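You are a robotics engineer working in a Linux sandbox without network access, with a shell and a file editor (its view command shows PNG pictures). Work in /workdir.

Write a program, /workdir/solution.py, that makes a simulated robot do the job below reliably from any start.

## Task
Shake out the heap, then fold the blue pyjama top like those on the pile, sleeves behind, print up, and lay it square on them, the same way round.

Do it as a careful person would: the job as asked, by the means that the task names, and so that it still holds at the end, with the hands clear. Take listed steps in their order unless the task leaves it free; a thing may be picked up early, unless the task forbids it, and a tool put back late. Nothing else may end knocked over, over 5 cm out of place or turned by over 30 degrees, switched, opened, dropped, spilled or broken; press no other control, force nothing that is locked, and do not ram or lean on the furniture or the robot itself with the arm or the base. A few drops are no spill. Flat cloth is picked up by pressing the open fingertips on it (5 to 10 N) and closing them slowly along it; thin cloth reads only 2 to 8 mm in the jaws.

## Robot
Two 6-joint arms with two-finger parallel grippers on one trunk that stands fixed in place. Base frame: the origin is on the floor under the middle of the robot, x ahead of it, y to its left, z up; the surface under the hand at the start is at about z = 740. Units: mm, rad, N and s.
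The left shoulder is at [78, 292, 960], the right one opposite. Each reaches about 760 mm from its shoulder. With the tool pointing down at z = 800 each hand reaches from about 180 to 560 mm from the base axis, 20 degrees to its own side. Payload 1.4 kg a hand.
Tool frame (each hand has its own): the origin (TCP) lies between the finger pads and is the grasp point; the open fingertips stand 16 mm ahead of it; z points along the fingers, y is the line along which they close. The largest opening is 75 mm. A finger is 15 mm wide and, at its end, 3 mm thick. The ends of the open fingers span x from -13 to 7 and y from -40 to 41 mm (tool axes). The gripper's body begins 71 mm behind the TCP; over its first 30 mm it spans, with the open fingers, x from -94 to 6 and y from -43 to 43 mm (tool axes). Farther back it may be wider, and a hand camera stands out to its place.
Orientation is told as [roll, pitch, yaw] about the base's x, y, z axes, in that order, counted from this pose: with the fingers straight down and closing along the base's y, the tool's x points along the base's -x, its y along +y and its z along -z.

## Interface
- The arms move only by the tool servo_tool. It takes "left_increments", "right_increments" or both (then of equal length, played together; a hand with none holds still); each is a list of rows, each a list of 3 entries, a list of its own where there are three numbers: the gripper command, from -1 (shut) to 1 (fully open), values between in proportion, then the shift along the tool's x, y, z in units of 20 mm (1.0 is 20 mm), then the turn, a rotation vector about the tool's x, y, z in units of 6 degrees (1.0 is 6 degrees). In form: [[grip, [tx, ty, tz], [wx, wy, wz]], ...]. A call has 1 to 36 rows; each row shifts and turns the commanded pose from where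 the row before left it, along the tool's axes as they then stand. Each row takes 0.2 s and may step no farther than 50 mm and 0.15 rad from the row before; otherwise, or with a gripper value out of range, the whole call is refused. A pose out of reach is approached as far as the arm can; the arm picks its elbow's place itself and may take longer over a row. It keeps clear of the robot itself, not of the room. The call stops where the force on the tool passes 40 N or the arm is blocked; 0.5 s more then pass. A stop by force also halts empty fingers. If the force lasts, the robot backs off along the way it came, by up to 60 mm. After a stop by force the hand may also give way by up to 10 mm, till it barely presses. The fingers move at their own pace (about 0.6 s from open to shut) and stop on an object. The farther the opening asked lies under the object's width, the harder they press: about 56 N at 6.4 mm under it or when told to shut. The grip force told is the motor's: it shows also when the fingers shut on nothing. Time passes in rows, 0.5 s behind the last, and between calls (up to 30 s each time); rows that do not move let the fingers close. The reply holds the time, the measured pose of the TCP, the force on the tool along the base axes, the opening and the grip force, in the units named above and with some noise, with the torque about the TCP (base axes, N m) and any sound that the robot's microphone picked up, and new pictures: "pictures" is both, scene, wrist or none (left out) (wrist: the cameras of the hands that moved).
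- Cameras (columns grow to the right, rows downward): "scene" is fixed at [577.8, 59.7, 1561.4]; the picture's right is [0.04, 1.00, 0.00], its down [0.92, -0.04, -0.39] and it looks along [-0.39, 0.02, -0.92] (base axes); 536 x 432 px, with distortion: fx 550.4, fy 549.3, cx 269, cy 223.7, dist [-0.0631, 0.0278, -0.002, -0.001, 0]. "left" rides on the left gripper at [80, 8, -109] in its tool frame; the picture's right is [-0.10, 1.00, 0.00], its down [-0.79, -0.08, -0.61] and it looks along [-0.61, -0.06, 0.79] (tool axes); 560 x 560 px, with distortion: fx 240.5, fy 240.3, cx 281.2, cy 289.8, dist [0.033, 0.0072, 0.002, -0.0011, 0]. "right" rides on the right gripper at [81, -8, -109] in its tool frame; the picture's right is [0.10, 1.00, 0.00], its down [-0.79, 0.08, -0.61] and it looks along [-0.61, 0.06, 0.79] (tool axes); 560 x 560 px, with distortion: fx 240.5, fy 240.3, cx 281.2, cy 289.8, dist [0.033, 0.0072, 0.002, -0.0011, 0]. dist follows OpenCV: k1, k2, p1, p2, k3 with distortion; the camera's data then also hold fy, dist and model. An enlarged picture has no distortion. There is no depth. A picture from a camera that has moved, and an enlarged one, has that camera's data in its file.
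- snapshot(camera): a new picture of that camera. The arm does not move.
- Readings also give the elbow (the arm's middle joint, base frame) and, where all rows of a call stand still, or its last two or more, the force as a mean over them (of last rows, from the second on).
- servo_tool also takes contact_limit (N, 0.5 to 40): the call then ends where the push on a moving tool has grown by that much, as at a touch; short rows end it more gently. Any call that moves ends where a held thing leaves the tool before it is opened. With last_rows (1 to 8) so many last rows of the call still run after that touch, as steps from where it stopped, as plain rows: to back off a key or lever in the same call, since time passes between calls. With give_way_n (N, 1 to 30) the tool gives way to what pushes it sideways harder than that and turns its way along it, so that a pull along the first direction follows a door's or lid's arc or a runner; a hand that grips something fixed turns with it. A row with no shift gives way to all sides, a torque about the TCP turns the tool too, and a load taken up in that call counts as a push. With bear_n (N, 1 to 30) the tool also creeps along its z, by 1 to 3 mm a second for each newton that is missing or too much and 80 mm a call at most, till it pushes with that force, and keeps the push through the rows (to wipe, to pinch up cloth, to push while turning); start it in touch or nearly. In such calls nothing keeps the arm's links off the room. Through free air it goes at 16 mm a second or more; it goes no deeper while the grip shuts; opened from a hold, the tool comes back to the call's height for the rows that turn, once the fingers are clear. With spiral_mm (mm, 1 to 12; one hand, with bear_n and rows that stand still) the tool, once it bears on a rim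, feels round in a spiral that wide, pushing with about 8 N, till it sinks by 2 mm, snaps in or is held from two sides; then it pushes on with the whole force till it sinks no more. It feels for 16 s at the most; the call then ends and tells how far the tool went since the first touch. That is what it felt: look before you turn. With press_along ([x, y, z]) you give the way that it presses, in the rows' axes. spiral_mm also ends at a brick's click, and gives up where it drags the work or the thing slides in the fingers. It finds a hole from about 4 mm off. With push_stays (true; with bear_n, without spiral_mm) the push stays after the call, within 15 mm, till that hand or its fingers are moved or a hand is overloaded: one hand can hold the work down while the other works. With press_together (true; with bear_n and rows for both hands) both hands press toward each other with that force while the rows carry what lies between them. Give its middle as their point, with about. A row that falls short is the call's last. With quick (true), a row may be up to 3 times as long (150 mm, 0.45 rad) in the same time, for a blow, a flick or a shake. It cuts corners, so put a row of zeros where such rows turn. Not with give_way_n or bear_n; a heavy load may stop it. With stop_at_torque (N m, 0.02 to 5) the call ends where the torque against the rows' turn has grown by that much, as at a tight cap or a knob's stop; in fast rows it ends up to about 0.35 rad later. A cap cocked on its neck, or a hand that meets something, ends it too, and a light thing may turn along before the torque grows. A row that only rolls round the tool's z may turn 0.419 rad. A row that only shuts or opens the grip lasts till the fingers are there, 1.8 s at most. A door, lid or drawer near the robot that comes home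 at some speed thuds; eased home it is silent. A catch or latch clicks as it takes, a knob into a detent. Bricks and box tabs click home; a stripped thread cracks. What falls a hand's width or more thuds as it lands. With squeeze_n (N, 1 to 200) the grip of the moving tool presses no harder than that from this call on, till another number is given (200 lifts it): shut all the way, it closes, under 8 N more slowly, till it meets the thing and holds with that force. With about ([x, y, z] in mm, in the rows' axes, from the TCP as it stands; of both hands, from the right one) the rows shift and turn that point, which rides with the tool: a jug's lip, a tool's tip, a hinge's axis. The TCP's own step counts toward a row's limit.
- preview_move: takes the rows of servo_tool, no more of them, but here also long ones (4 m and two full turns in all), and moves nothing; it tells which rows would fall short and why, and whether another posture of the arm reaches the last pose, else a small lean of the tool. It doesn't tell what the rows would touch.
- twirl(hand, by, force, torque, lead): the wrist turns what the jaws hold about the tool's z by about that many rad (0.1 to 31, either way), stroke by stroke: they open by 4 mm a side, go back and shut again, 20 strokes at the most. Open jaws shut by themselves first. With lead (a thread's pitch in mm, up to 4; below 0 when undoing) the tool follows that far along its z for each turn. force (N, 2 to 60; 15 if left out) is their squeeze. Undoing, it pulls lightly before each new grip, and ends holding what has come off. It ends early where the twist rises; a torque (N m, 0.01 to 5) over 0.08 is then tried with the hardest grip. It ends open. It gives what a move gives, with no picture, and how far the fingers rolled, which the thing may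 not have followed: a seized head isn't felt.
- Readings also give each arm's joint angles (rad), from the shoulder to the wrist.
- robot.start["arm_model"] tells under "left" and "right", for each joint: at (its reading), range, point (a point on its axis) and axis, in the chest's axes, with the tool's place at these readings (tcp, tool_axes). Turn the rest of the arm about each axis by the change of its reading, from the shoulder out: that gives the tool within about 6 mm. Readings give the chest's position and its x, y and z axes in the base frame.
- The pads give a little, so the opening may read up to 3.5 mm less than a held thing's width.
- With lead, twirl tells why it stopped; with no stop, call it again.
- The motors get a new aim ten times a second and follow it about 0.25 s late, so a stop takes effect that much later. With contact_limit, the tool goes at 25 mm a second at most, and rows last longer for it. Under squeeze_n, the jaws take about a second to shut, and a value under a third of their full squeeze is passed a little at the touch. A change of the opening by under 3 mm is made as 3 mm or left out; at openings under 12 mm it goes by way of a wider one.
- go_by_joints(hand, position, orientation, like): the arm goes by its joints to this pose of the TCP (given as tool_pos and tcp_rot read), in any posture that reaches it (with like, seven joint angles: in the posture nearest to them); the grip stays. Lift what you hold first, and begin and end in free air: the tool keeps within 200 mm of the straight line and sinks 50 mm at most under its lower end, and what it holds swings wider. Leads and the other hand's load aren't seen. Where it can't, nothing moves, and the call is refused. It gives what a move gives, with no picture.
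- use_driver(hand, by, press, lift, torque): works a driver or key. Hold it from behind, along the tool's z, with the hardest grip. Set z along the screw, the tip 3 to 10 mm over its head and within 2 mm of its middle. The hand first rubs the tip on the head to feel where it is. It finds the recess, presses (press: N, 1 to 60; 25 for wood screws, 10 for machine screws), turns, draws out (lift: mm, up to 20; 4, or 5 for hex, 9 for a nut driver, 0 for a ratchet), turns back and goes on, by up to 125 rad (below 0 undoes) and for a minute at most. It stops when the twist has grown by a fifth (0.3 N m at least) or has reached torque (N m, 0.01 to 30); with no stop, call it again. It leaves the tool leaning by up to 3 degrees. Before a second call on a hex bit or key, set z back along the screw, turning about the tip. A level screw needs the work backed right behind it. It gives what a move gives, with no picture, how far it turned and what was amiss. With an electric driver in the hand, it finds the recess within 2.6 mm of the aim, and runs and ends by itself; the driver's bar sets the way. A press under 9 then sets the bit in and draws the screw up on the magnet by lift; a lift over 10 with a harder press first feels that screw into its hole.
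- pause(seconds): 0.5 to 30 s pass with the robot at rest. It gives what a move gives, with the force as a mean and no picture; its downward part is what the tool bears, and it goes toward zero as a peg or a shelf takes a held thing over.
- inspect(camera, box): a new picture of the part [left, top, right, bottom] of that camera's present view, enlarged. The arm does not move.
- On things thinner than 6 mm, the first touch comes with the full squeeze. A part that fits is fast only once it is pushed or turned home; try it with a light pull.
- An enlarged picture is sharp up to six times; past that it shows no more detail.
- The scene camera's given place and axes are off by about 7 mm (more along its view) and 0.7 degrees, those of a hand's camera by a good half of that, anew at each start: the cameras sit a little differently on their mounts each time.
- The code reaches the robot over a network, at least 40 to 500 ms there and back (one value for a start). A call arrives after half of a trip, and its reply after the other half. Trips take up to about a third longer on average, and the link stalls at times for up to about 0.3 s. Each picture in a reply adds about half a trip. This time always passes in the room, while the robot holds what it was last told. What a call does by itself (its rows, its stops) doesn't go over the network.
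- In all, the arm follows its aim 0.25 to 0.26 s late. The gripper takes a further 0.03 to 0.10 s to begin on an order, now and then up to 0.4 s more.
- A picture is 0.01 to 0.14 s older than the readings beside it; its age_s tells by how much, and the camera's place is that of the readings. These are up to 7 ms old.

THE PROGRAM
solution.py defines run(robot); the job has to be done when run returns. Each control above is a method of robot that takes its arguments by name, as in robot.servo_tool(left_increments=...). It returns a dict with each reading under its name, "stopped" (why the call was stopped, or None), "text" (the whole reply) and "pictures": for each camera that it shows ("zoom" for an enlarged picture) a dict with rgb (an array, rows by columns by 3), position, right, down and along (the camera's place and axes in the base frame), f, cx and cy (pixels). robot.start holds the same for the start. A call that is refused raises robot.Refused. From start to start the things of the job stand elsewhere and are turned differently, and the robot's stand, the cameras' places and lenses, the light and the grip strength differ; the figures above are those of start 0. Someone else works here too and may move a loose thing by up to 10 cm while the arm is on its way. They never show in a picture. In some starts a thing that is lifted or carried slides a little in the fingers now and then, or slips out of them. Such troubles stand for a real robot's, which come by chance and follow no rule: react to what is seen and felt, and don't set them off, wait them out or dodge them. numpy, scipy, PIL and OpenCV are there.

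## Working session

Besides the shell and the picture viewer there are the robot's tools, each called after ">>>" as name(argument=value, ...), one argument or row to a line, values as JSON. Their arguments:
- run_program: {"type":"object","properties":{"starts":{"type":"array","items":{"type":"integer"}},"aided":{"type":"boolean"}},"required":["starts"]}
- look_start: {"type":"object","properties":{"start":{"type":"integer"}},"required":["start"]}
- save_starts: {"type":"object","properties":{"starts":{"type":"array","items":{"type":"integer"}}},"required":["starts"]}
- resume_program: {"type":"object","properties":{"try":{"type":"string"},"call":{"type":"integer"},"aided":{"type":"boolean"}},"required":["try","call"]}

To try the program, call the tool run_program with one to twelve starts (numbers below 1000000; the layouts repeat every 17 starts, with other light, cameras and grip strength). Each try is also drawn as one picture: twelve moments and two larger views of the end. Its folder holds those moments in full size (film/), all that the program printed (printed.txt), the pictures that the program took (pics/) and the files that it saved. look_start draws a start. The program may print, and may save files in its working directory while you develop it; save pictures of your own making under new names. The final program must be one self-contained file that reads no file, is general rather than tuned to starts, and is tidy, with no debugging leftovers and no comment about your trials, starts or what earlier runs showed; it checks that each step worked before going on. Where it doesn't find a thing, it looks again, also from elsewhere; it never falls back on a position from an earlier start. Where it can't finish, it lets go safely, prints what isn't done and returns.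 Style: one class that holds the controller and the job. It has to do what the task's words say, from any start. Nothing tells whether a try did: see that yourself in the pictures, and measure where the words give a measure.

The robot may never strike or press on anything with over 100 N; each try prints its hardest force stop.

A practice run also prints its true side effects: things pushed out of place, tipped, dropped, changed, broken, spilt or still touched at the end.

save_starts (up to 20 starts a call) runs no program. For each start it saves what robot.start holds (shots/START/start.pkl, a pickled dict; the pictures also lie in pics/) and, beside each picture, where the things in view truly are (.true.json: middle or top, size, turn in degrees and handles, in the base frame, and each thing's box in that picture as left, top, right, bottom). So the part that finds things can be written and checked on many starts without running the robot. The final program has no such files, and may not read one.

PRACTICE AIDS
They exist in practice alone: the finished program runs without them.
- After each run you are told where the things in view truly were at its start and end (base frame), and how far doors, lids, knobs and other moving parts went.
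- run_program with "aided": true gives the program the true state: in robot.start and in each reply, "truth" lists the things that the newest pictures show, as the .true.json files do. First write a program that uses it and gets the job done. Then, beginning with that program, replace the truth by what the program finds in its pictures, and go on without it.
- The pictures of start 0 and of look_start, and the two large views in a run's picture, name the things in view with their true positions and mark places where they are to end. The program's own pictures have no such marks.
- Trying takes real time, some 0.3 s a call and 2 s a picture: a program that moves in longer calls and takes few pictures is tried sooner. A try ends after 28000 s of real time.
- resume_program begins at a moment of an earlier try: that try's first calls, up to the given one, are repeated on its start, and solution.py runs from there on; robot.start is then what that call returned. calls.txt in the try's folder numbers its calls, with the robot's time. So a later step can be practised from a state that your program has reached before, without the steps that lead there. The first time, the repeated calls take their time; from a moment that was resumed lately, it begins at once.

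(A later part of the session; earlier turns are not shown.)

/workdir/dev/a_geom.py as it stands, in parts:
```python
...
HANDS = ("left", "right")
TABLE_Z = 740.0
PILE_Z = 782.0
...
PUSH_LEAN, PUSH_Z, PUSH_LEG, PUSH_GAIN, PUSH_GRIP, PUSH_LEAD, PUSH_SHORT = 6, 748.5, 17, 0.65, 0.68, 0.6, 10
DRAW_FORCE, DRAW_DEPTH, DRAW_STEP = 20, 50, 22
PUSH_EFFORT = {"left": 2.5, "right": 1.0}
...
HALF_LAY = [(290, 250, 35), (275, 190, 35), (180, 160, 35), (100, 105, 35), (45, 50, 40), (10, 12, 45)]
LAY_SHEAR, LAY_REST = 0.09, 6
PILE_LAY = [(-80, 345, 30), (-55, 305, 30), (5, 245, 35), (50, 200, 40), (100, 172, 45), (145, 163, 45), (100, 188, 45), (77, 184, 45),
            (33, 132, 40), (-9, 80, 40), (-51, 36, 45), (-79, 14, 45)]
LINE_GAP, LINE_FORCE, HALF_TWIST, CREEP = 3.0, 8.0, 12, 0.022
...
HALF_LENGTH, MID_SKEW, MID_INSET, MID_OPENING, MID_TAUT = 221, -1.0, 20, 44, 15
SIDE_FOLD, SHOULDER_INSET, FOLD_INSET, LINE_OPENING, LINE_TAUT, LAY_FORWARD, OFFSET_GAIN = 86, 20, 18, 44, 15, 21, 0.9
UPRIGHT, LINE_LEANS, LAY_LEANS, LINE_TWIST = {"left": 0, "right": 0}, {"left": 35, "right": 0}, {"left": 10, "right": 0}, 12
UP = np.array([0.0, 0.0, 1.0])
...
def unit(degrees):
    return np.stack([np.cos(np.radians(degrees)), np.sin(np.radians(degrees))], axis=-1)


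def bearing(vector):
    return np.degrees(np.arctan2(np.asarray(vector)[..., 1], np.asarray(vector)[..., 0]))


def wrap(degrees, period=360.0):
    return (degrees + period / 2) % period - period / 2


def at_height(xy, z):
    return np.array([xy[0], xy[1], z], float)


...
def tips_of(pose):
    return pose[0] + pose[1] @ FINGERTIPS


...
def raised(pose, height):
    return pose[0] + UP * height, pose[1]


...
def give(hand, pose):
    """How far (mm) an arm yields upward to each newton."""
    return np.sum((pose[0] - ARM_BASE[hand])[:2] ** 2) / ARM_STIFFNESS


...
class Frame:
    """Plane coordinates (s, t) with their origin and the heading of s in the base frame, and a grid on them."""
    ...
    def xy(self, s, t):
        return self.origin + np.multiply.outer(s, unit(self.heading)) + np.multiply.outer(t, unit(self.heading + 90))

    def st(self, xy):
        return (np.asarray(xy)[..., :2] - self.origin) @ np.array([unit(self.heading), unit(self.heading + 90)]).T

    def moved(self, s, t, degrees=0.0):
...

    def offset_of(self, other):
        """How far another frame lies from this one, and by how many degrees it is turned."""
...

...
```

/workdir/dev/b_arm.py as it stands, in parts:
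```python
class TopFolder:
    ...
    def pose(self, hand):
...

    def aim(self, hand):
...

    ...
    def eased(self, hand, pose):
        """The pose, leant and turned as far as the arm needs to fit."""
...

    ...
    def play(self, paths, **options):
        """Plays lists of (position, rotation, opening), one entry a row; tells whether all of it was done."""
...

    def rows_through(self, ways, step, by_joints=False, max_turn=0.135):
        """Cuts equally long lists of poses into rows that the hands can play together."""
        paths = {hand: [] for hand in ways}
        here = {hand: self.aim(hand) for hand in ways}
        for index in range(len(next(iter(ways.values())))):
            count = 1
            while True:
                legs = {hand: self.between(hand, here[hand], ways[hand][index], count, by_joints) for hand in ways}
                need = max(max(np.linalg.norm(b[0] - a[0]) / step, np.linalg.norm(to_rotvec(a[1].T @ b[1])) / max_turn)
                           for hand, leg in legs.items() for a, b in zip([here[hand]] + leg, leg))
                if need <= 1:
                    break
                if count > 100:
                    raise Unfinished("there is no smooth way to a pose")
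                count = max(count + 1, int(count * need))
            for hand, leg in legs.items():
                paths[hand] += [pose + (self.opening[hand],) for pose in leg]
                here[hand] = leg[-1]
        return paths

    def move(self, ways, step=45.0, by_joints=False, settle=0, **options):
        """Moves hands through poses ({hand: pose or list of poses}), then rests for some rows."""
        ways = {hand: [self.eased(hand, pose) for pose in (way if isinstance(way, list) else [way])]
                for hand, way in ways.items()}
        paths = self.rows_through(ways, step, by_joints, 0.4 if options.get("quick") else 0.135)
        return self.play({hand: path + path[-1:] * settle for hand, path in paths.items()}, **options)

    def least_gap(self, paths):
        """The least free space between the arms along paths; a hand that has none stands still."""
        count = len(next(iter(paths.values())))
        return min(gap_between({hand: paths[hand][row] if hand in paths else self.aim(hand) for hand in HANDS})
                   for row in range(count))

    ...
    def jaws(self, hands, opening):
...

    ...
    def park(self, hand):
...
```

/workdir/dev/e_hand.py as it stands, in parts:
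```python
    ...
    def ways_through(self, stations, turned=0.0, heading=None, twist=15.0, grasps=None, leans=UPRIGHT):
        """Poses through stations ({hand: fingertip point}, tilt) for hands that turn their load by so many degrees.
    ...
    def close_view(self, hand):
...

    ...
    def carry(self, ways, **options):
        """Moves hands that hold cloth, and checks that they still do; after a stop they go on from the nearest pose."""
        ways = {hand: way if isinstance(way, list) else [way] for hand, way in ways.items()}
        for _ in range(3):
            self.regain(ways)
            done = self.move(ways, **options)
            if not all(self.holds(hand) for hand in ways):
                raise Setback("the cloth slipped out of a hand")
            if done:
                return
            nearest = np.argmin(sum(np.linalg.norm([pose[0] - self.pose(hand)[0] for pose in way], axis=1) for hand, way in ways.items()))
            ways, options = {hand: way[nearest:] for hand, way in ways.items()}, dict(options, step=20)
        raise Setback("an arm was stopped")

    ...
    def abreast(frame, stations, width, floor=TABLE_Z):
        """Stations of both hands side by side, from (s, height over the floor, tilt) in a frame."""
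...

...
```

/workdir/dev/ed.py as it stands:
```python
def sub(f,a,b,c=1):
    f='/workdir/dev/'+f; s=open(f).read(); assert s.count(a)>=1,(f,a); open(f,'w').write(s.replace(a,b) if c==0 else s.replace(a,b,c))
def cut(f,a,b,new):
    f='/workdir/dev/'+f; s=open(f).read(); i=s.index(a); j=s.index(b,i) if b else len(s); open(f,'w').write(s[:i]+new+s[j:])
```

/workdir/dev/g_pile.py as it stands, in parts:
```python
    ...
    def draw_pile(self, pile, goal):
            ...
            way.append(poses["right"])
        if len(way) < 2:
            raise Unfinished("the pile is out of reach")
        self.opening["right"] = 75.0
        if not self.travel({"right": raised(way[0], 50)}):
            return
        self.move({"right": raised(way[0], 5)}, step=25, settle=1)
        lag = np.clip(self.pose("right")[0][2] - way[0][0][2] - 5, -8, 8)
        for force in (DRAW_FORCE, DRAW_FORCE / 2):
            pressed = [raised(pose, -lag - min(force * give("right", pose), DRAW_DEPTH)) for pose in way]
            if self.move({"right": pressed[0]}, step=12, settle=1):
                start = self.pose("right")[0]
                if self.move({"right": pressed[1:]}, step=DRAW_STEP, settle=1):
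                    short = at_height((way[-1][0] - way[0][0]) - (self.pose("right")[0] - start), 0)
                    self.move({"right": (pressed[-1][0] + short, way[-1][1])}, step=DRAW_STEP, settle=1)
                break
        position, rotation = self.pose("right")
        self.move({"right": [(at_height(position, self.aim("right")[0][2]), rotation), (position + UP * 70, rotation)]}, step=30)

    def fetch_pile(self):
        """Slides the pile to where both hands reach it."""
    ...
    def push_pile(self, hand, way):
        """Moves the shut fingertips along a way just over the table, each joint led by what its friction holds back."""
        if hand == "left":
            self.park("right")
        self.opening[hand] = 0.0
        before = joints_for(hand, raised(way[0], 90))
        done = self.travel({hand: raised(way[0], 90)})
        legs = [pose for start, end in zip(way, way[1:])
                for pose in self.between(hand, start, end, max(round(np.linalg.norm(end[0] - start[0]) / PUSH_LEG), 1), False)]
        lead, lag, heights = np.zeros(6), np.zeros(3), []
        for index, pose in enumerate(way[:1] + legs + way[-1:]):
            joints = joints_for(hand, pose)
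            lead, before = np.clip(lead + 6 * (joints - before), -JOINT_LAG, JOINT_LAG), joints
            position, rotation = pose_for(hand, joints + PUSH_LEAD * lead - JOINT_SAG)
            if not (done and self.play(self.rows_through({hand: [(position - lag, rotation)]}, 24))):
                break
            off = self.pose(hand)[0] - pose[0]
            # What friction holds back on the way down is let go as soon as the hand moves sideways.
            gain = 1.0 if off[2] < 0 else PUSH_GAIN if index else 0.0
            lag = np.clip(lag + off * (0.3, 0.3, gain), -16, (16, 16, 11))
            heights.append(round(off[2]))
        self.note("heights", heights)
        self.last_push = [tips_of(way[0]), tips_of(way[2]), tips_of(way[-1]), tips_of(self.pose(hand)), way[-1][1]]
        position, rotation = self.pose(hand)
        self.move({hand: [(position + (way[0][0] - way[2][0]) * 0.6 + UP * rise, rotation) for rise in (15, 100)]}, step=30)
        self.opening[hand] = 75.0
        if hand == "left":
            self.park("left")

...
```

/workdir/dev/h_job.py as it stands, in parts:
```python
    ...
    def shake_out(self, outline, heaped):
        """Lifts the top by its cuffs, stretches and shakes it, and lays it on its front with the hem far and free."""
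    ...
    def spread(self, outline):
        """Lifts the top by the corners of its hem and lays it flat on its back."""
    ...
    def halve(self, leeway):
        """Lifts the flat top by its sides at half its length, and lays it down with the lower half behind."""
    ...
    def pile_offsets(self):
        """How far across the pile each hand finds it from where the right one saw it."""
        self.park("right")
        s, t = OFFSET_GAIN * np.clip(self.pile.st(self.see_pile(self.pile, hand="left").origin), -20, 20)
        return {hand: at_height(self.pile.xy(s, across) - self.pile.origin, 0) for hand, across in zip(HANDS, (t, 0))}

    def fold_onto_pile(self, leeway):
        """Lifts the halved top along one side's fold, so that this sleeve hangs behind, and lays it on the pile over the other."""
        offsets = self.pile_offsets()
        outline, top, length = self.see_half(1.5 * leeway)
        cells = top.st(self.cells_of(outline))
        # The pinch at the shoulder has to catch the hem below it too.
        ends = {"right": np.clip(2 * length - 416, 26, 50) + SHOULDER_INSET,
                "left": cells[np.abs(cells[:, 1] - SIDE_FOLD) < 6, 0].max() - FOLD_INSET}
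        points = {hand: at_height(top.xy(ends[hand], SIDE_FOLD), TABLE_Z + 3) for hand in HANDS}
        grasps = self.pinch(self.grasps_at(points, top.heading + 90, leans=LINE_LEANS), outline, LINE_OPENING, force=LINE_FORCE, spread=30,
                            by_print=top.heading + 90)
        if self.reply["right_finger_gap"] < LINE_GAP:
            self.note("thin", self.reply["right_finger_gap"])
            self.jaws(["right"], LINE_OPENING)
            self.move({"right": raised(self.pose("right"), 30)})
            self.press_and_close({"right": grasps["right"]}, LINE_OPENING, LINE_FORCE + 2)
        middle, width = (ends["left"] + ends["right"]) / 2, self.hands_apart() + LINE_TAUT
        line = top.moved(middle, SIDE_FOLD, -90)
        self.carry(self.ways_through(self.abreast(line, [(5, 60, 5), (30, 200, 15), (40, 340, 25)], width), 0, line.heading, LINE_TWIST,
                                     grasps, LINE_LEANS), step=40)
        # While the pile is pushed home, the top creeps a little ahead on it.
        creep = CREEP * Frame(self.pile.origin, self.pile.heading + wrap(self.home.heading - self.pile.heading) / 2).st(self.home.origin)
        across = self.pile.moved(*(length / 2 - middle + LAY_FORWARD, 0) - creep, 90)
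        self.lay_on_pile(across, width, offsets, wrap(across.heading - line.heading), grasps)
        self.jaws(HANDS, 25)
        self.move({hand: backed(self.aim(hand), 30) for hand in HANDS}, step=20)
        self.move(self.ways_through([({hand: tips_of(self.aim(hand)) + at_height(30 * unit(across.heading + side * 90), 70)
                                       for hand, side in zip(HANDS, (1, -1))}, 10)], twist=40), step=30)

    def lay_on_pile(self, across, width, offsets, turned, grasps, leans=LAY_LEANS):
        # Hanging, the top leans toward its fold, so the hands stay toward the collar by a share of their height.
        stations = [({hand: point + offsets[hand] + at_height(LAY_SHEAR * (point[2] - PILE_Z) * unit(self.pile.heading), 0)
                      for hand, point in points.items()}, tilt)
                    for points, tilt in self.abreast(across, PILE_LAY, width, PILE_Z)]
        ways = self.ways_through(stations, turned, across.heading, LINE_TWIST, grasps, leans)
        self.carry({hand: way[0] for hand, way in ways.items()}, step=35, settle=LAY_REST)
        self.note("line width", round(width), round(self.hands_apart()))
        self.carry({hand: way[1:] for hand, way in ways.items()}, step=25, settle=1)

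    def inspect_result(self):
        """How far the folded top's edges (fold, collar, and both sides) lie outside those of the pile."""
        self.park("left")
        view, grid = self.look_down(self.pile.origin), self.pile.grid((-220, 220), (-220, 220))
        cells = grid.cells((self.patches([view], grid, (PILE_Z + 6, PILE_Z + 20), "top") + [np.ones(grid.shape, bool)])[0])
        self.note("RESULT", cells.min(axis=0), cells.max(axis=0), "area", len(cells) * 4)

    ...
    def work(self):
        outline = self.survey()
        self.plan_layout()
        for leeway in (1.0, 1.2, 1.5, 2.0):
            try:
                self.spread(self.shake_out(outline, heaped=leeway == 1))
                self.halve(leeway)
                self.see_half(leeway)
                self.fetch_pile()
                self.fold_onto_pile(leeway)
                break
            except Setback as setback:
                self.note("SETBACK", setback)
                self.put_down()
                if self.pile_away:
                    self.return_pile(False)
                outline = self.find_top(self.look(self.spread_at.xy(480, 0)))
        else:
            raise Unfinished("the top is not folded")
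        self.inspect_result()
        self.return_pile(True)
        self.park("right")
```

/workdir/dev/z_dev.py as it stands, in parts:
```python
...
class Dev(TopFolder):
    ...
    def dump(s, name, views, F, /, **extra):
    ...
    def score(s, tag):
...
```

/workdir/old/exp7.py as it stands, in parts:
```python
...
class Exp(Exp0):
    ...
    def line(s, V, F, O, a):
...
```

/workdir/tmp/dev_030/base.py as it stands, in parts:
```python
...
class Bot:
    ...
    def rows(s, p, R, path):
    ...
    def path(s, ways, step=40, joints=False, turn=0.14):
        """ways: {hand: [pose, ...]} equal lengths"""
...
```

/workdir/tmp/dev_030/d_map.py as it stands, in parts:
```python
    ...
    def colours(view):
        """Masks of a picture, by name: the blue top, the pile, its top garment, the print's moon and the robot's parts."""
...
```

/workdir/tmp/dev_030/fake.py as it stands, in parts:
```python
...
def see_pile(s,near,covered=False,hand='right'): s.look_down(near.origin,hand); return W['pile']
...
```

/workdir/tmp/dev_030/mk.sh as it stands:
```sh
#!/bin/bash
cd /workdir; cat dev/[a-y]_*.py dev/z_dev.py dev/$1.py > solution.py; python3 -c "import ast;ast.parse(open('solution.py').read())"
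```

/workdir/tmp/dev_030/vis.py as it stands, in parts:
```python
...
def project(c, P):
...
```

>>> run_program(
  starts=[112,110,144,163,180,161,178,197,214,195],
  aided=true,
)

```text
start 112: the program ran to its end; ended at 64 s after 20 calls; force stops 0; side effects: pyjama pile was pushed out of place; picture: runs/049_start112/film.png
truly, at the start (base frame, mm): blue pyjama top middle [433.0, 95.0, 771.0], its own corners (two of the hem, then the upper outer ends) [[355.0, 85.0, 741.0], [427.0, 97.0, 742.0], [487.0, -5.0, 741.0], [376.0, 168.0, 741.0]], the middle of its top edge [519.0, 74.0, 745.0], 20% lying open
truly, at the end (base frame, mm): blue pyjama top middle [433.0, 95.0, 771.0], its own corners (two of the hem, then the upper outer ends) [[355.0, 85.0, 741.0], [427.0, 97.0, 742.0], [487.0, -5.0, 741.0], [376.0, 168.0, 741.0]], the middle of its top edge [519.0, 74.0, 745.0], 20% lying open; folded orange pyjama top middle [480.0, -261.0, 771.0], turned -153.0 degrees; folded green pyjama top middle [477.0, -257.0, 750.0], turned -155.0 degrees

start 110: the program ran to its end; ended at 59 s after 20 calls; force stops 0; side effects: pyjama pile was pushed out of place; picture: runs/049_start110/film.png
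truly, at the start (base frame, mm): blue pyjama top middle [493.0, 34.0, 771.0], its own corners (two of the hem, then the upper outer ends) [[421.0, 4.0, 741.0], [488.0, 35.0, 742.0], [572.0, -48.0, 741.0], [420.0, 90.0, 741.0]], the middle of its top edge [582.0, 36.0, 745.0], 21% lying open
truly, at the end (base frame, mm): blue pyjama top middle [493.0, 34.0, 771.0], its own corners (two of the hem, then the upper outer ends) [[421.0, 4.0, 741.0], [488.0, 35.0, 742.0], [572.0, -48.0, 741.0], [420.0, 90.0, 741.0]], the middle of its top edge [582.0, 36.0, 745.0], 21% lying open; folded orange pyjama top middle [503.0, -231.0, 771.0], turned -131.0 degrees; folded green pyjama top middle [501.0, -224.0, 750.0], turned -134.0 degrees

start 144: the program ran to its end; ended at 55 s after 13 calls; force stops 0; side effects: pyjama pile was pushed out of place; picture: runs/049_start144/film.png
truly, at the start (base frame, mm): blue pyjama top middle [493.0, 34.0, 771.0], its own corners (two of the hem, then the upper outer ends) [[421.0, 4.0, 741.0], [488.0, 35.0, 742.0], [572.0, -48.0, 741.0], [419.0, 90.0, 741.0]], the middle of its top edge [582.0, 36.0, 745.0], 21% lying open
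truly, at the end (base frame, mm): blue pyjama top middle [493.0, 34.0, 771.0], its own corners (two of the hem, then the upper outer ends) [[421.0, 4.0, 741.0], [488.0, 35.0, 742.0], [572.0, -48.0, 741.0], [419.0, 90.0, 741.0]], the middle of its top edge [582.0, 36.0, 745.0], 21% lying open; folded orange pyjama top middle [500.0, -232.0, 771.0], turned -133.0 degrees; folded green pyjama top middle [498.0, -225.0, 750.0], turned -135.0 degrees

start 163: the program ran to its end; ended at 105 s after 34 calls; force stops 0; side effects: pyjama pile was pushed out of place; picture: runs/049_start163/film.png
truly, at the start (base frame, mm): blue pyjama top middle [433.0, 95.0, 771.0], its own corners (two of the hem, then the upper outer ends) [[355.0, 85.0, 741.0], [427.0, 97.0, 742.0], [487.0, -5.0, 741.0], [376.0, 168.0, 741.0]], the middle of its top edge [519.0, 74.0, 745.0], 20% lying open
truly, at the end (base frame, mm): blue pyjama top middle [433.0, 95.0, 771.0], its own corners (two of the hem, then the upper outer ends) [[355.0, 85.0, 741.0], [427.0, 97.0, 742.0], [487.0, -5.0, 741.0], [376.0, 168.0, 741.0]], the middle of its top edge [519.0, 74.0, 745.0], 20% lying open; folded orange pyjama top middle [494.0, -251.0, 771.0], turned -151.0 degrees; folded green pyjama top middle [492.0, -248.0, 750.0], turned -154.0 degrees

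start 180: the program ran to its end; ended at 97 s after 34 calls; force stops 0; side effects: pyjama pile was pushed out of place; picture: runs/049_start180/film.png
truly, at the start (base frame, mm): blue pyjama top middle [433.0, 95.0, 771.0], its own corners (two of the hem, then the upper outer ends) [[355.0, 85.0, 741.0], [427.0, 97.0, 742.0], [487.0, -4.0, 741.0], [376.0, 169.0, 741.0]], the middle of its top edge [519.0, 74.0, 745.0], 20% lying open
truly, at the end (base frame, mm): blue pyjama top middle [433.0, 95.0, 771.0], its own corners (two of the hem, then the upper outer ends) [[355.0, 85.0, 741.0], [427.0, 97.0, 742.0], [487.0, -4.0, 741.0], [376.0, 169.0, 741.0]], the middle of its top edge [519.0, 74.0, 745.0], 20% lying open; folded orange pyjama top middle [492.0, -256.0, 771.0], turned -149.0 degrees; folded green pyjama top middle [490.0, -252.0, 750.0], turned -151.0 degrees

start 161: the program ran to its end; ended at 69 s after 20 calls; force stops 0; side effects: pyjama pile was pushed out of place; picture: runs/049_start161/film.png
truly, at the start (base frame, mm): blue pyjama top middle [493.0, 34.0, 771.0], its own corners (two of the hem, then the upper outer ends) [[421.0, 4.0, 741.0], [488.0, 35.0, 742.0], [572.0, -48.0, 741.0], [420.0, 90.0, 741.0]], the middle of its top edge [582.0, 36.0, 745.0], 21% lying open
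truly, at the end (base frame, mm): blue pyjama top middle [493.0, 34.0, 771.0], its own corners (two of the hem, then the upper outer ends) [[421.0, 4.0, 741.0], [488.0, 35.0, 742.0], [572.0, -48.0, 741.0], [420.0, 90.0, 741.0]], the middle of its top edge [582.0, 36.0, 745.0], 21% lying open; folded orange pyjama top middle [497.0, -227.0, 771.0], turned -144.0 degrees; folded green pyjama top middle [495.0, -222.0, 750.0], turned -147.0 degrees

start 178: the program ran to its end; ended at 69 s after 20 calls; force stops 0; side effects: pyjama pile was pushed out of place; picture: runs/049_start178/film.png
truly, at the start (base frame, mm): blue pyjama top middle [493.0, 34.0, 771.0], its own corners (two of the hem, then the upper outer ends) [[421.0, 4.0, 741.0], [488.0, 35.0, 742.0], [572.0, -48.0, 741.0], [420.0, 90.0, 741.0]], the middle of its top edge [582.0, 36.0, 745.0], 21% lying open
truly, at the end (base frame, mm): blue pyjama top middle [493.0, 34.0, 771.0], its own corners (two of the hem, then the upper outer ends) [[421.0, 4.0, 741.0], [488.0, 35.0, 742.0], [572.0, -48.0, 741.0], [420.0, 90.0, 741.0]], the middle of its top edge [582.0, 36.0, 745.0], 21% lying open; folded orange pyjama top middle [496.0, -252.0, 771.0], turned -145.0 degrees; folded green pyjama top middle [495.0, -247.0, 750.0], turned -148.0 degrees

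start 197: the program ran to its end; ended at 61 s after 20 calls; force stops 0; side effects: pyjama pile was pushed out of place; picture: runs/049_start197/film.png
truly, at the start (base frame, mm): blue pyjama top middle [433.0, 95.0, 771.0], its own corners (two of the hem, then the upper outer ends) [[355.0, 85.0, 741.0], [427.0, 97.0, 742.0], [487.0, -4.0, 741.0], [376.0, 169.0, 741.0]], the middle of its top edge [519.0, 74.0, 745.0], 20% lying open
truly, at the end (base frame, mm): blue pyjama top middle [433.0, 95.0, 771.0], its own corners (two of the hem, then the upper outer ends) [[355.0, 85.0, 741.0], [427.0, 97.0, 742.0], [487.0, -4.0, 741.0], [376.0, 169.0, 741.0]], the middle of its top edge [519.0, 74.0, 745.0], 20% lying open; folded orange pyjama top middle [483.0, -256.0, 771.0], turned -149.0 degrees; folded green pyjama top middle [481.0, -252.0, 750.0], turned -152.0 degrees

start 214: the program ran to its end; ended at 59 s after 20 calls; force stops 0; side effects: pyjama pile was pushed out of place; picture: runs/049_start214/film.png
truly, at the start (base frame, mm): blue pyjama top middle [433.0, 95.0, 771.0], its own corners (two of the hem, then the upper outer ends) [[355.0, 85.0, 741.0], [427.0, 97.0, 742.0], [487.0, -5.0, 741.0], [376.0, 168.0, 741.0]], the middle of its top edge [519.0, 74.0, 745.0], 20% lying open
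truly, at the end (base frame, mm): blue pyjama top middle [433.0, 95.0, 771.0], its own corners (two of the hem, then the upper outer ends) [[355.0, 85.0, 741.0], [427.0, 97.0, 742.0], [487.0, -5.0, 741.0], [376.0, 168.0, 741.0]], the middle of its top edge [519.0, 74.0, 745.0], 20% lying open; folded orange pyjama top middle [486.0, -260.0, 771.0], turned -147.0 degrees; folded green pyjama top middle [484.0, -255.0, 750.0], turned -150.0 degrees

start 195: the program ran to its end; ended at 58 s after 19 calls; force stops 0; side effects: pyjama pile was pushed out of place; picture: runs/049_start195/film.png
truly, at the start (base frame, mm): blue pyjama top middle [493.0, 34.0, 771.0], its own corners (two of the hem, then the upper outer ends) [[421.0, 4.0, 741.0], [488.0, 35.0, 742.0], [572.0, -48.0, 741.0], [419.0, 90.0, 741.0]], the middle of its top edge [582.0, 36.0, 745.0], 21% lying open
truly, at the end (base frame, mm): blue pyjama top middle [493.0, 34.0, 771.0], its own corners (two of the hem, then the upper outer ends) [[421.0, 4.0, 741.0], [488.0, 35.0, 742.0], [572.0, -48.0, 741.0], [419.0, 90.0, 741.0]], the middle of its top edge [582.0, 36.0, 745.0], 21% lying open; folded orange pyjama top middle [501.0, -257.0, 771.0], turned -135.0 degrees; folded green pyjama top middle [497.0, -250.0, 750.0], turned -137.0 degrees
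```

```bash
cd /workdir; for d in 049_start112 049_start110 049_start163 049_start178; do echo == $d; grep -v "^t .* | l" runs/$d/log.txt | awk '/^PILE/{n++} n>=2' | grep -E "DRAG|PILE|reach|stop|F\[.* [12][0-9]\]" | cut -c1-210 | head -22; done
```

```text
== 049_start112
PILE right true [ 543. -655.] 18.0 seen [3.4 3.1] 1 green [-0.   6.3] -3.0
t 44.5 real 108  | r [ 476 -605  748] e[ 5 -6 40] F[-2  1 10] g74.9
DRAG [ 559. -632.] 7.0 green [-0.1  7.1] -3.0 tips [-39.8  65.9] z 768.0 [0.16, 0.98, -0.13]
DRAG [ 570. -585.] -3.0 green [-2.9 -1.2] -2.0 tips [-43.4  69.6] z 768.0 [0.32, 0.94, -0.13]
t 49.4 real 116  | r [ 520 -401  748] e[ 17 -44  37] F[ 7 -6 11] g75.0
DRAG [ 570. -530.] -14.0 green [-3.9 -1. ] -2.0 tips [-47.7  71.3] z 768.0 [0.47, 0.87, -0.1]
t 50.9 real 118  | r [ 524 -343  747] e[ 16 -42  39] F[ 5 -8 13] g75.0
DRAG [ 560. -475.] -23.0 green [-6.8  5.8] -2.0 tips [-49.   73.1] z 768.0 [0.62, 0.78, -0.07]
t 52.4 real 121  | r [ 523 -290  747] e[ 16 -39  40] F[ 6 -6 14] g75.0
DRAG [ 546. -424.] -33.0 green [-7.7  4.5] -2.0 tips [-52.8  73.7] z 768.0 [0.75, 0.66, -0.04]
t 53.9 real 123  | r [ 517 -244  747] e[ 17 -37  41] F[ 4 -7 15] g75.0
DRAG [ 528. -377.] -43.0 green [-7.7  2.4] -2.0 tips [-56.4  73.4] z 768.0 [0.85, 0.52, -0.01]
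t 55.2 real 125  | r [ 506 -205  747] e[ 22 -30  43] F[ 1 -6 16] g75.0
DRAG [ 509. -329.] -53.0 green [-7.2  0.4] -2.0 tips [-59.1  71.6] z 768.0 [0.93, 0.36, 0.04]
t 56.5 real 127  | r [ 492 -173  747] e[ 29 -22  45] F[ 1 -6 20] g74.9
DRAG [ 488. -284.] -63.0 green [-4.9 -0.9] -2.0 tips [-60.4  69.6] z 768.0 [0.98, 0.18, 0.09]
t 57.9 real 129  | r [ 467 -157  747] e[ 44 -16  47] F[ 6 -6 18] g74.6
DRAG [ 481. -261.] -63.0 green [-4.9 -0.9] -2.0 tips [-60.2  68.3] z 768.0 [0.97, 0.17, 0.15]
PILE right true [ 480. -261.] -63.0 seen [-6.7  9.2] 1 green [-4.9 -0.9] -2.0
== 049_start110
PILE right true [ 491. -574.] 26.0 seen [-19.1   3.4] 1 green [-4.   0.9] -2.0
t 42.1 real 121  | r [ 468 -580  751] e[-2 -3 41] F[ 5 -4 14] g74.9
t 43.3 real 123  | r [ 484 -531  751] e[ -8 -28  43] F[ 5 -9 14] g74.6
DRAG [ 502. -554.] 24.0 green [-2.3  2.1] -3.0 tips [-23.6   3.3] z 768.0 [0.11, 0.99, -0.08]
t 44.5 real 125  | r [ 494 -483  751] e[ -3 -32  43] F[ 3 -9 14] g74.4
DRAG [ 520. -514.] 15.0 green [0.1 8.2] -2.0 tips [-25.4   3.3] z 768.0 [0.28, 0.96, -0.08]
t 45.8 real 127  | r [ 499 -435  751] e[  4 -28  41] F[-3 -5 12] g74.6
DRAG [ 533. -465.] 5.0 green [0.4 5. ] -2.0 tips [-26.8   1.7] z 768.0 [0.45, 0.89, -0.04]
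t 47.2 real 130  | r [ 499 -388  751] e[ 12 -28  40] F[ 6 -7 13] g74.6
DRAG [ 541. -422.] -5.0 green [-1.9 -1.2] -2.0 tips [-26.7   1.2] z 768.0 [0.6, 0.8, -0.01]
t 48.5 real 132  | r [ 495 -342  751] e[ 18 -32  39] F[ 0 -6 14] g74.6
DRAG [ 543. -384.] -13.0 green [-2.2  0.5] -3.0 tips [-27.4   0.2] z 768.0 [0.72, 0.69, -0.0]
t 49.8 real 134  | r [ 486 -299  751] e[ 23 -36  39] F[ 5 -7 16] g74.9
DRAG [ 537. -348.] -22.0 green [-4.9  6.7] -3.0 tips [-26.9  -0.7] z 768.0 [0.83, 0.56, 0.01]
t 50.8 real 136  | r [ 472 -258  751] e[ 28 -33  41] F[ 6 -5 17] g74.9
DRAG [ 527. -306.] -32.0 green [-5.9  5.7] -2.0 tips [-26.2  -2.8] z 768.0 [0.91, 0.41, 0.05]
t 51.9 real 138  | r [ 455 -219  751] e[ 35 -30  42] F[ 4 -9 18] g74.9
DRAG [ 516. -266.] -40.0 green [-6.   4.1] -3.0 tips [-25.5  -4.9] z 768.0 [0.97, 0.24, 0.1]
t 53.2 real 140  | r [ 418 -192  751] e[ 57 -22  44] F[ 4 -7 18] g74.6
DRAG [ 504. -231.] -41.0 green [-6.1  4. ] -3.0 tips [-26.9  -6.6] z 768.0 [0.96, 0.22, 0.19]
PILE right true [ 503. -231.] -41.0 seen [-14.4  -9.1] -1 green [-6.1  4. ] -3.0
== 049_start163
PILE right true [ 543. -655.] 18.0 seen [2.1 1.2] 1 green [-0.   6.3] -3.0
t 44.2 real 121  | r [ 474 -606  726] e[ 2 -6 59] F[-2  2 18] g74.7
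t 50.0 real 128  | r [ 492 -172  733] e[ 45 -29  60] F[ 3 -6 20] g74.8
t 51.7 real 130  | r [ 449 -150  733] e[ 70 -14  62] F[ 4 -6 20] g74.5
PILE right true [ 505. -250.] -55.0 seen [-5.4  8. ] 0 green [-5.2  1.2] -3.0
t 65.8 real 143  | r [ 505 -242  728] e[ 7  2 60] F[-2  0 20] g74.9
t 67.7 real 146  | r [ 453 -246  742] e[53  6 47] F[ 4  0 16] g74.9
t 69.3 real 148  | r [ 407 -250  742] e[92  9 46] F[ 7  1 14] g74.9
PILE right true [ 501. -250.] -59.0 seen [-5.1  8.1] 0 green [-4.5  0.3] -2.0
t 81.8 real 160  | r [ 502 -242  730] e[ 6  2 59] F[-1 -1 20] g74.9
t 83.7 real 162  | r [ 453 -246  742] e[50  5 47] F[ 3 -1 17] g74.9
t 85.3 real 164  | r [ 409 -250  742] e[84  8 45] F[ 7  1 16] g74.9
PILE right true [ 495. -251.] -61.0 seen [-5.4  8.3] 0 green [-3.1  0.6] -3.0
t 97.5 real 176  | r [ 496 -243  731] e[ 5  1 57] F[-8  0 21] g74.9
t 99.3 real 178  | r [ 453 -246  742] e[44  4 47] F[ 2  0 17] g74.9
t 100.7 real 180  | r [ 414 -250  742] e[77  8 45] F[ 7 -1 16] g74.9
PILE right true [ 494. -251.] -61.0 seen [-4.6  9.5] 0 green [-3.6 -0.3] -3.0
== 049_start178
PILE right true [ 491. -574.] 26.0 seen [-15.4   0.9] 1 green [-4.   0.9] -2.0
t 42.6 real 121  | r [ 472 -580  731] e[ 0 -6 59] F[ 4 -4 20] g75.0
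t 47.7 real 127  | r [ 455 -243  752] e[ 36 -30  41] F[ 4 -6 18] g75.0
t 49.0 real 128  | r [ 420 -218  752] e[ 57 -23  44] F[ 5 -6 18] g74.5
PILE right true [ 502. -252.] -40.0 seen [-13.7  -5. ] 1 green [-6.   4.1] -2.0
t 61.8 real 141  | r [ 485 -248  737] e[ 5  0 51] F[-4 -1 18] g74.8
t 63.9 real 143  | r [ 453 -245  745] e[29 -1 44] F[-3 -2 16] g75.0
t 65.2 real 145  | r [ 429 -244  745] e[52 -1 45] F[ 4  0 18] g75.0
PILE right true [ 496. -252.] -55.0 seen [-8.6 -4.6] 0 green [-4.7  2. ] -3.0
```

```bash
cd /workdir; cat > tmp/e.py <<'E'
exec(open('/workdir/dev/ed.py').read())
cut('g_pile.py','''        for force in (DRAW_FORCE, DRAW_FORCE / 2):''','''        position, rotation = self.pose("right")
        self.move({"right": [(at_height''','''        # A firm press keeps the garments together; it eases at the end, where the arm has to catch up with its command.
        for force in (DRAW_FORCE, DRAW_FORCE / 2):
            pressed = [raised(pose, -lag - min(force * give("right", pose), DRAW_DEPTHS[pose is way[-1]])) for pose in way]
            if self.follow({"right": pressed[:1]}, step=12, settle=1):
                start = self.pose("right")[0]
                if self.follow({"right": pressed[1:]}, step=20, settle=1):
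                    short = at_height((way[-1][0] - way[0][0]) - (self.pose("right")[0] - start), 0)
                    self.follow({"right": [(pressed[-1][0] + short, way[-1][1])]}, step=20, settle=1)
                break
''')
sub('a_geom.py','DRAW_FORCE, DRAW_DEPTH, DRAW_STEP = 20, 50, 22','DRAW_FORCE, DRAW_DEPTHS = 20, (62, 36)')
cut('b_arm.py','    def move(self, ways','    def least_gap','''    def follow(self, ways, step=45.0, by_joints=False, settle=0, **options):
        """Moves hands through equally long lists of poses, then rests for some rows."""
        paths = self.rows_through(ways, step, by_joints)
        return self.play({hand: path + path[-1:] * settle for hand, path in paths.items()}, **options)

    def move(self, ways, **options):
        """As follow, for {hand: pose or list of poses}, with each pose eased to fit its arm."""
        return self.follow({hand: [self.eased(hand, pose) for pose in (way if isinstance(way, list) else [way])]
                            for hand, way in ways.items()}, **options)

''')
sub('b_arm.py','by_joints=False, max_turn=0.135):','by_joints=False):')
sub('b_arm.py','/ max_turn)','/ 0.135)')
sub('g_pile.py','''self.move({"right": [(at_height(position, self.aim("right")[0][2]), rotation), (position + UP * 70, rotation)]}, step=30)''','''self.follow({"right": [(at_height(position, self.aim("right")[0][2] + 10), rotation), (position + UP * 70, rotation)]}, step=30)''')
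sub('g_pile.py','''self.play(self.rows_through({hand: [(position - lag, rotation)]}, 24))''','''self.follow({hand: [(position - lag, rotation)]}, step=24)''')

# closed-loop lay
sub('a_geom.py','LAY_SHEAR, LAY_REST = 0.09, 6','''LAY_SHEAR, LAY_REST = 0.04, 6
PILE_LIFT = [(-40, 130, 40), (0, 240, 35), (0, 345, 30)]
# Turns (1, the top beyond the pile in the left view, the top in the right view) into its (near s, far s, t) on the pile.
LAY_GAUGE = np.array([[-7.9, -0.34, 0.39], [-5.9, -0.51, 0.77], [-10.9, 0.6, 0.6]])
LAY_TOLERANCE = np.array([9, 9, 9])''')
sub('a_geom.py','44, 15, 21, 0.9','44, 15, 17, 0.9')
cut('h_job.py','''        # While the pile is pushed home''','''        self.jaws(HANDS, 25)''','''        self.lay_on_pile(grasps, line.heading, width, length / 2 - middle + LAY_FORWARD, offsets)
''')
sub('h_job.py','30 * unit(across.heading + side * 90), 70)','-30 * side * unit(self.pile.heading), 70)')
cut('h_job.py','''    def lay_on_pile(self''','''    def inspect_result''','''    def lay_on_pile(self, grasps, heading, width, forward, offsets):
        """Lays the hanging top across the pile; while it comes to lie askew, lifts it again and corrects the way."""
        # While the pile is pushed home, the top creeps a little ahead on it.
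        creep = CREEP * Frame(self.pile.origin, self.pile.heading + wrap(self.home.heading - self.pile.heading) / 2).st(self.home.origin)
        turned, shift = wrap(self.pile.heading + 90 - heading), -creep[[0, 0, 1]]
        for attempt in range(4):
            across = self.pile.moved(forward + shift[0], shift[2], 90)
            if attempt:
                self.carry(self.ways_through(self.abreast(across, PILE_LIFT, width, PILE_Z), turned, across.heading, LINE_TWIST,
                                             grasps, LINE_LEANS), step=40)
            # Hanging, the top leans toward its fold, so the hands stay toward the collar by a share of their height.
            shear = (LAY_SHEAR + (shift[1] - shift[0]) / 180) * unit(self.pile.heading)
            stations = [({hand: point + offsets[hand] + at_height(shear * (point[2] - PILE_Z), 0) for hand, point in points.items()}, tilt)
                        for points, tilt in self.abreast(across, PILE_LAY, width, PILE_Z)]
            ways = self.ways_through(stations, turned, across.heading, LINE_TWIST, grasps, LAY_LEANS)
            self.carry({hand: way[0] for hand, way in ways.items()}, step=35, settle=LAY_REST)
            self.carry({hand: way[1:] for hand, way in ways.items()}, step=25, settle=2, pictures="wrist")
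            error = self.laid_at() + creep[[0, 0, 1]]
            self.note("laid", attempt, shift, "error", error)
            if (np.abs(error) < LAY_TOLERANCE + 2 * attempt).all():
                return
            shift = np.clip(shift - error * (0.9 if attempt == 0 else 0.7), -40, 40)

    def beyond_corner(self, view, side, name):
        """How far a mask reaches, across the line of sight, beyond one of the pile's far corners."""
        corner = self.pile.xy(side * 104, 85)
        curtain = Frame(corner, bearing(corner - view["position"][:2]) - side * 90)
        outward, z = np.meshgrid(np.arange(-70.0, 71), np.arange(TABLE_Z + 5, TABLE_Z + 95))
        pixels = self.project(view, np.dstack([curtain.xy(outward, 0), z]))
        covered = cv2.remap(self.colours(view)[name].astype(np.float32), *pixels, cv2.INTER_LINEAR).sum(axis=0) > 3
        return outward[0, covered].max(initial=-40)

    def laid_at(self):
        """From the hands that have just laid the top: how far its near and far side lie along the pile, and it across."""
        left, right = (self.close_view(hand) for hand in HANDS)
        pile = np.clip(self.beyond_corner(left, -1, "upper"), -30, 5)
        return LAY_GAUGE @ (1, self.beyond_corner(left, -1, "top") - pile, self.beyond_corner(right, 1, "top"))

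''')
cut('h_job.py','''        for leeway in (1.0, 1.2, 1.5, 2.0):''','''                self.halve(leeway)''','''        for attempt, leeway in enumerate((1.0, 1.0, 1.0, 1.15, 1.3, 1.5, 2.0)):
            try:
                self.spread(self.shake_out(outline, heaped=attempt == 0))
''')
E
python3 tmp/e.py; cat > dev/exp16.py <<'E'
PUSH = True
class Exp(Dev):
    def return_pile(s, covered):
        if PUSH or not covered: super().return_pile(covered)
    def laid_at(s):
        s.score('LAY')
        s.dump('lay', [s.close_view(h) for h in HANDS], s.pile.moved(114.5, 0, 180), tips={h: tips_of(s.pose(h)) for h in HANDS})
        return super().laid_at()
VAR = {}
E
grep -n "quick" dev/[a-y]_*.py; bash dev/mk.sh exp16; cat dev/fake.py | head -60
```

```text
dev/e_hand.py:124:                   for hand, (position, rotation) in aims.items()}, quick=True)
"""dry run of solution.py against a kinematic stand-in with recorded pictures (catches crashes only)"""
import sys, os, pickle, numpy as np
from scipy.spatial.transform import Rotation as Rot
N=int(sys.argv[1]); d=f'/workdir/tmp/dry_start{N}'; os.makedirs(d,exist_ok=True); os.chdir(d)
G={}; exec(compile(open('/workdir/solution.py').read(),'solution.py','exec'),G)
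import cv2
st=pickle.load(open(f'/workdir/shots/{N%17}/start.pkl','rb')); R0=np.diag([-1.,1,-1])
class Fake:
    class Refused(Exception): pass
    def __init__(s):
        s.start=st; s.p={h:(np.array(st[h+'_tool_pos']),Rot.from_euler('xyz',st[h+'_tcp_rot']).as_matrix()@R0) for h in ('left','right')}; s.t=0; s.g=dict(left=75,right=75)
    def rep(s,cams=()):
        r=dict(st,text='',stopped=None,t=s.t,pictures={c:st['pictures'][c] for c in cams},truth=[])
        for h,(p,R) in s.p.items(): r[h+'_tool_pos']=p.tolist(); r[h+'_tcp_rot']=Rot.from_matrix(R@R0).as_euler('xyz').tolist(); r[h+'_finger_gap']=max(3,s.g[h])
        return r
    def servo_tool(s,pictures=None,quick=False,**k):
        for h in s.p:
            rows=k.get(h+'_increments')
            if not rows: continue
            assert len(rows)<=36; p,R=s.p[h]
            for g,t,w in rows:
                assert np.linalg.norm(t)*20<=(150 if quick else 50) and np.linalg.norm(w)*np.radians(6)<=(.45 if quick else .15),(t,w)
                p=p+R@np.array(t)*20; R=R@Rot.from_rotvec(np.array(w)*np.radians(6)).as_matrix(); s.g[h]=(g+1)*37.5
                q=G['joints_for'](h,(p,R))
                if q is None or (q<G['JOINT_MIN']).any() or (q>G['JOINT_MAX']).any(): print('ROW OUT',s.t,h,p.round(),None if q is None else q.round(2))
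            s.p[h]=p,R; n=len(rows)
        s.t+=n*.2+.5
        return s.rep(dict(both=('scene','left','right'),wrist=('left','right'),scene=('scene',)).get(pictures,()))
    def snapshot(s,camera): return s.rep([camera])

LY=pickle.load(open('/workdir/tmp/layouts.pkl','rb'))[N%17]; Frame=G['Frame']; E=G['Exp']; W=dict(pile=Frame(LY['home'],LY['home'][2]))
def shape(F,f):
    g=Frame(F.xy(200,0),0,(-500,500),(-500,500)); a,b=F.st(g.points(0)).transpose(2,0,1); return G['Outline'](g,f(a,b),744,[None])
shirt=lambda a,b:((a>np.maximum(0.53*(abs(b)-53),0))&(a<410)&(abs(b)<153))|((a>90)&(a<180)&(abs(b)<220))
def survey(s):
    s.table=LY['table']; s.home=s.pile=W['pile']; s.room_yaw=0; s.look_down(s.home.origin); g=Frame(LY['heap'].mean(0),0); m=np.zeros(g.shape,np.uint8)
    cv2.fillConvexPoly(m,cv2.convexHull(((g.st(LY['heap'])+400)/2)[:,::-1].astype(np.int32)),1); W['heap']=m; W['g']=g; return G['Outline'](g,m>0,744,[None])
def find_top(s,views,z=0):
    import inspect; s.views=views
    if inspect.stack()[1].function=='cuff_grasps':
        g=W['g']; p=G['tips_of'](W['drop']); cv2.line(W['heap'],(200,200),tuple(((g.st(p)+400)/2)[::-1].astype(int).tolist()),1,12); return G['Outline'](g,W['heap']>0,744,[None])
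    return shape(s.spread_at,lambda a,b:(a>350)&(a<630)&(abs(b)<152))
def see_top(s,guess,at,z): s.views=s.look(guess.xy(at,0)); return shape(guess,shirt if at>150 else lambda a,b:shirt(a,b)&(a<226)),guess
def see_pile(s,near,covered=False,hand='right'): s.look_down(near.origin,hand); return W['pile']
def wrapm(name,after):
    old=getattr(E,name)
    def f(s,*a,**k): r=old(s,*a,**k); after(s,r,*a); return r
    setattr(E,name,f)
wrapm('draw_pile',lambda s,r,p,goal:W.update(pile=goal)); wrapm('next_push',lambda s,r,*a:r and W.update(pile=r[2])); wrapm('let_go',lambda s,r,*a:W.update(drop=s.aim('left')))
E.survey=survey; E.find_top=find_top; E.see_top=see_top; E.see_pile=see_pile; E.print_frame=lambda s,v,g,*a:g if v else None; E.locate=lambda s,v:v; E.find_lines=lambda s,v:v; E.outline_shift=lambda s,*a:(np.zeros(2),1.); E.dump=lambda *a,**k:None
op=E.play; GAP=[999,0]
def play(s,paths,**k):
    g=s.least_gap(paths)
    if g<GAP[0]: GAP[:]=g,f.t
    return op(s,paths,**k)
E.play=play
f=Fake(); G['run'](f); L=open('log.txt').read().split('\n'); print(N,'t',round(f.t),'gap',np.round(GAP),'pushes',sum(l.startswith('push to') for l in L),[l for l in L if l.startswith('EXC')])
```

```bash
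cd /workdir; grep -E "^pile at|^push to|^PILE|EXC|stopped" runs/043_start52/log.txt | tail -42 | cut -c1-200; for d in runs/043_start*; do echo "$(basename $d) $(grep -c '^push to' $d/log.txt) $(grep -h '^PILE' $d/log.txt | head -1 | cut -d' ' -f4-8 | cut -c1-24) -> $(grep -h '^PILE' $d/log.txt | tail -1 | cut -c17-120)"; done
```

```text
PILE right true [ -82. -829.] -17.0 seen [-10.8   1.3] 1 green [-4.4  0.7] -2.0
PILE right true [ -82. -829.] -17.0 seen [-9.3  0.4] 2 green [-4.4  0.7] -2.0
PILE right true [ 456. -401.] -50.0 seen [-12.6  -2.4] 1 green [-2.7 -1.7] -2.0
PILE right true [ 452. -399.] -61.0 seen [-9.5 -4.4] 0 green [-3.5  1.9] -2.0
PILE left true [ 452. -399.] -61.0 seen [-22.5  16.7] 2 green [-3.5  1.9] -2.0
PILE right true [ 452. -399.] -61.0 seen [-6.5  7.7] -4 green [-3.5  1.9] -2.0
pile at [ 443.5 -392.8] -61 off [400.5 559.1] -45
push to right [ 448.2 -447.7] -67
PILE right true [ 450. -451.] -68.0 seen [-3.9  5.7] -4 green [-5.9  6.7] -2.0
pile at [ 441.4 -447. ] -68 off [412.8 506.3] -52
push to right [ 481.6 -491.8] -44
PILE right true [ 501. -506.] -49.0 seen [-11.    5.3] -3 green [-2.8 -0.2] -3.0
pile at [ 486.8 -500.2] -47 off [470.6 467. ] -32
push to right [ 470.6 -526.7] -28
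PILE right true [ 486. -536.] -29.0 seen [-12.1   5.1] -1 green [1.  8.5] -3.0
pile at [ 469.9 -535.3] -26 off [463.6 428.7] -11
push to right [ 371.1 -647.6] -48
PILE right true [ 375. -650.] -59.0 seen [-10.9   0.3] -2 green [-2.9  2.9] -4.0
pile at [ 357.8 -644.5] -57 off [384.5 293.7] -42
push to right [ 379.8 -599.2] -46
PILE right true [ 398. -612.] -48.0 seen [-12.2   3.8] -2 green [-1.3 -1.5] -4.0
pile at [ 381.9 -606.6] -46 off [397.6 336.6] -30
push to right [ 353.2 -634.5] -46
PILE right true [ 369. -643.] -46.0 seen [-12.4   1.5] -1 green [-1.4 -0. ] -4.0
pile at [ 351.  -639.9] -43 off [376.7 296.4] -27
push to right [ 262.9 -700. ] -68
PILE right true [ 270. -707.] -72.0 seen [-8.2 -0.6] -1 green [-6.1  7.2] -3.0
pile at [ 254.5 -701. ] -68 off [299.8 211.8] -53
push to right [ 216.2 -709.6] -68
PILE right true [ 229. -718.] -72.0 seen [-10.   -2.9] -2 green [-6.1  7.2] -3.0
pile at [ 210.7 -710.8] -69 off [260.2 190.8] -54
push to right [  58.  -708.3] -83
PILE right true [  66. -721.] -80.0 seen [-9.5 -6. ] -1 green [-5.  6.] -3.0
pile at [  46.  -712.6] -76 off [101.9 145.4] -61
push to right [   3.  -726.8] -61
PILE right true [  12. -741.] -62.0 seen [-11.   -8.3] -1 green [-2.1  4.5] -4.0
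pile at [ -12.5 -738.9] -59 off [ 52.4 104.6] -43
push to right [ -74.9 -838. ] -18
PILE right true [ -47. -849.] -9.0 seen [ -3.2 -21. ] 4 green [-3.4  2.5] -4.0
pile at [ -56.8 -881.3] -1 off [ 47.5 -44.4] 14
EXC Unfinished('the pile is 65 mm and 14 degrees from where it lay') [('run', 1477), ('work', 1423), ('return_pile', 1483), ('return_pile', 1201)]
043_start51 5 [ 519. -519.] -4.0 seen -> [ 533. -513.] -10.0 seen [-16.   -4.9] 3 green [ 0.2 -7.1] -2.0
043_start52 11 [ -82. -829.] -17.0 seen -> [ -47. -849.] -9.0 seen [ -3.2 -21. ] 4 green [-3.4  2.5] -4.0
043_start53 9 [  49. -592.] -72.0 -> [  45. -586.] -72.0 seen [ 2.7 -9.3] -4 green [3.8 5.1] -4.0
043_start54 7 [ 375. -511.] -31.0 seen -> [ 386. -504.] -34.0 seen [ 6.9 -9.5] 1 green [0.3 1.4] -3.0
043_start55 7 [ 423. -600.] -26.0 seen -> [ 429. -598.] -19.0 seen [ 7.5 -2.9] 1 green [0.9 6.6] -3.0
043_start56 8 [ 341. -684.] -10.0 seen -> [ 356. -695.] -17.0 seen [4.  0.4] 0 green [-7.7 -2.3] -1.0
043_start58 6 [  52. -578.] -13.0 -> [  57. -557.] -13.0 seen [-15.2   2.1] 0 green [-0.2  1. ] -4.0
043_start59 6 [ 491. -574.] 26.0 seen -> [ 503. -576.] 31.0 seen [-15.1 -13.4] -1 green [-28.6   0.9] -14.0
043_start60 4 [ 772. -237.] 48.0 seen -> [ 736. -234.] 51.0 seen [ -7.2 -10. ] 1 green [4.4 1. ] -6.0
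043_start61 6 [ 543. -655.] 18.0 seen -> [ 542. -654.] 17.0 seen [ 8.1 -2.6] 4 green [-8.   4.5] -2.0
043_start65 5 [ 480. -676.] -24.0 seen -> [ 482. -692.] -23.0 seen [-0.8 -8.6] -5 green [2.8 8.8] -3.0
043_start66 9 [ 409. -653.] -13.0 seen -> [ 427. -664.] -22.0 seen [-17.8 -19. ] 1 green [-2.2  5.6] -3.0
```

```bash
cd /workdir; cat > tmp/e.py <<'E'
exec(open('/workdir/dev/ed.py').read())
cut('h_job.py','''        self.park("right")
        s, t = OFFSET_GAIN''','''        return {hand: at_height(self.pile.xy(s, across)''','''        for _ in range(3):
            self.park("right")
            seen = self.see_pile(self.pile, hand="left")
            off, turned = self.pile.offset_of(seen)
            if off < 50 and turned < 12:
                break
            self.fetch_pile()
        s, t = OFFSET_GAIN * np.clip(self.pile.st(seen.origin), -20, 20)
''')
sub('h_job.py','''"""How far across the pile each hand finds it from where the right one saw it."""''','''"""How far each hand has to shift to meet the pile as its own camera sees it; fetches the pile anew if it has moved."""''')
E
python3 tmp/e.py; bash dev/mk.sh exp16; export OMP_NUM_THREADS=1; time python3 dev/fake.py 8; tail -3 tmp/dry_start8/log.txt | cut -c1-300; grep laid tmp/dry_start8/log.txt
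```

```text
8 t 249 gap [ 42. 122.] pushes 6 []
t 246.8 real 24 [''] | r [ 421 -521 1038] e[0 0 0] F[0 0 0] g75.0
pile at [ 500.  -569.6] 21 off [10. -0.] -5
t 248.9 real 24 [''] | r [ 290 -300 1090] e[0 0 0] F[0 0 0] g75.0
laid 0 [-3.1 -3.1  6.9] error [-17.  -28.5 -47.8]
laid 1 [12.2 22.6 40. ] error [-17.  -28.5 -47.8]
laid 2 [24.1 40.  40. ] error [-17.  -28.5 -47.8]
laid 3 [36. 40. 40.] error [-17.  -28.5 -47.8]
real	0m25.246s
user	0m24.022s
sys	0m1.144s
```

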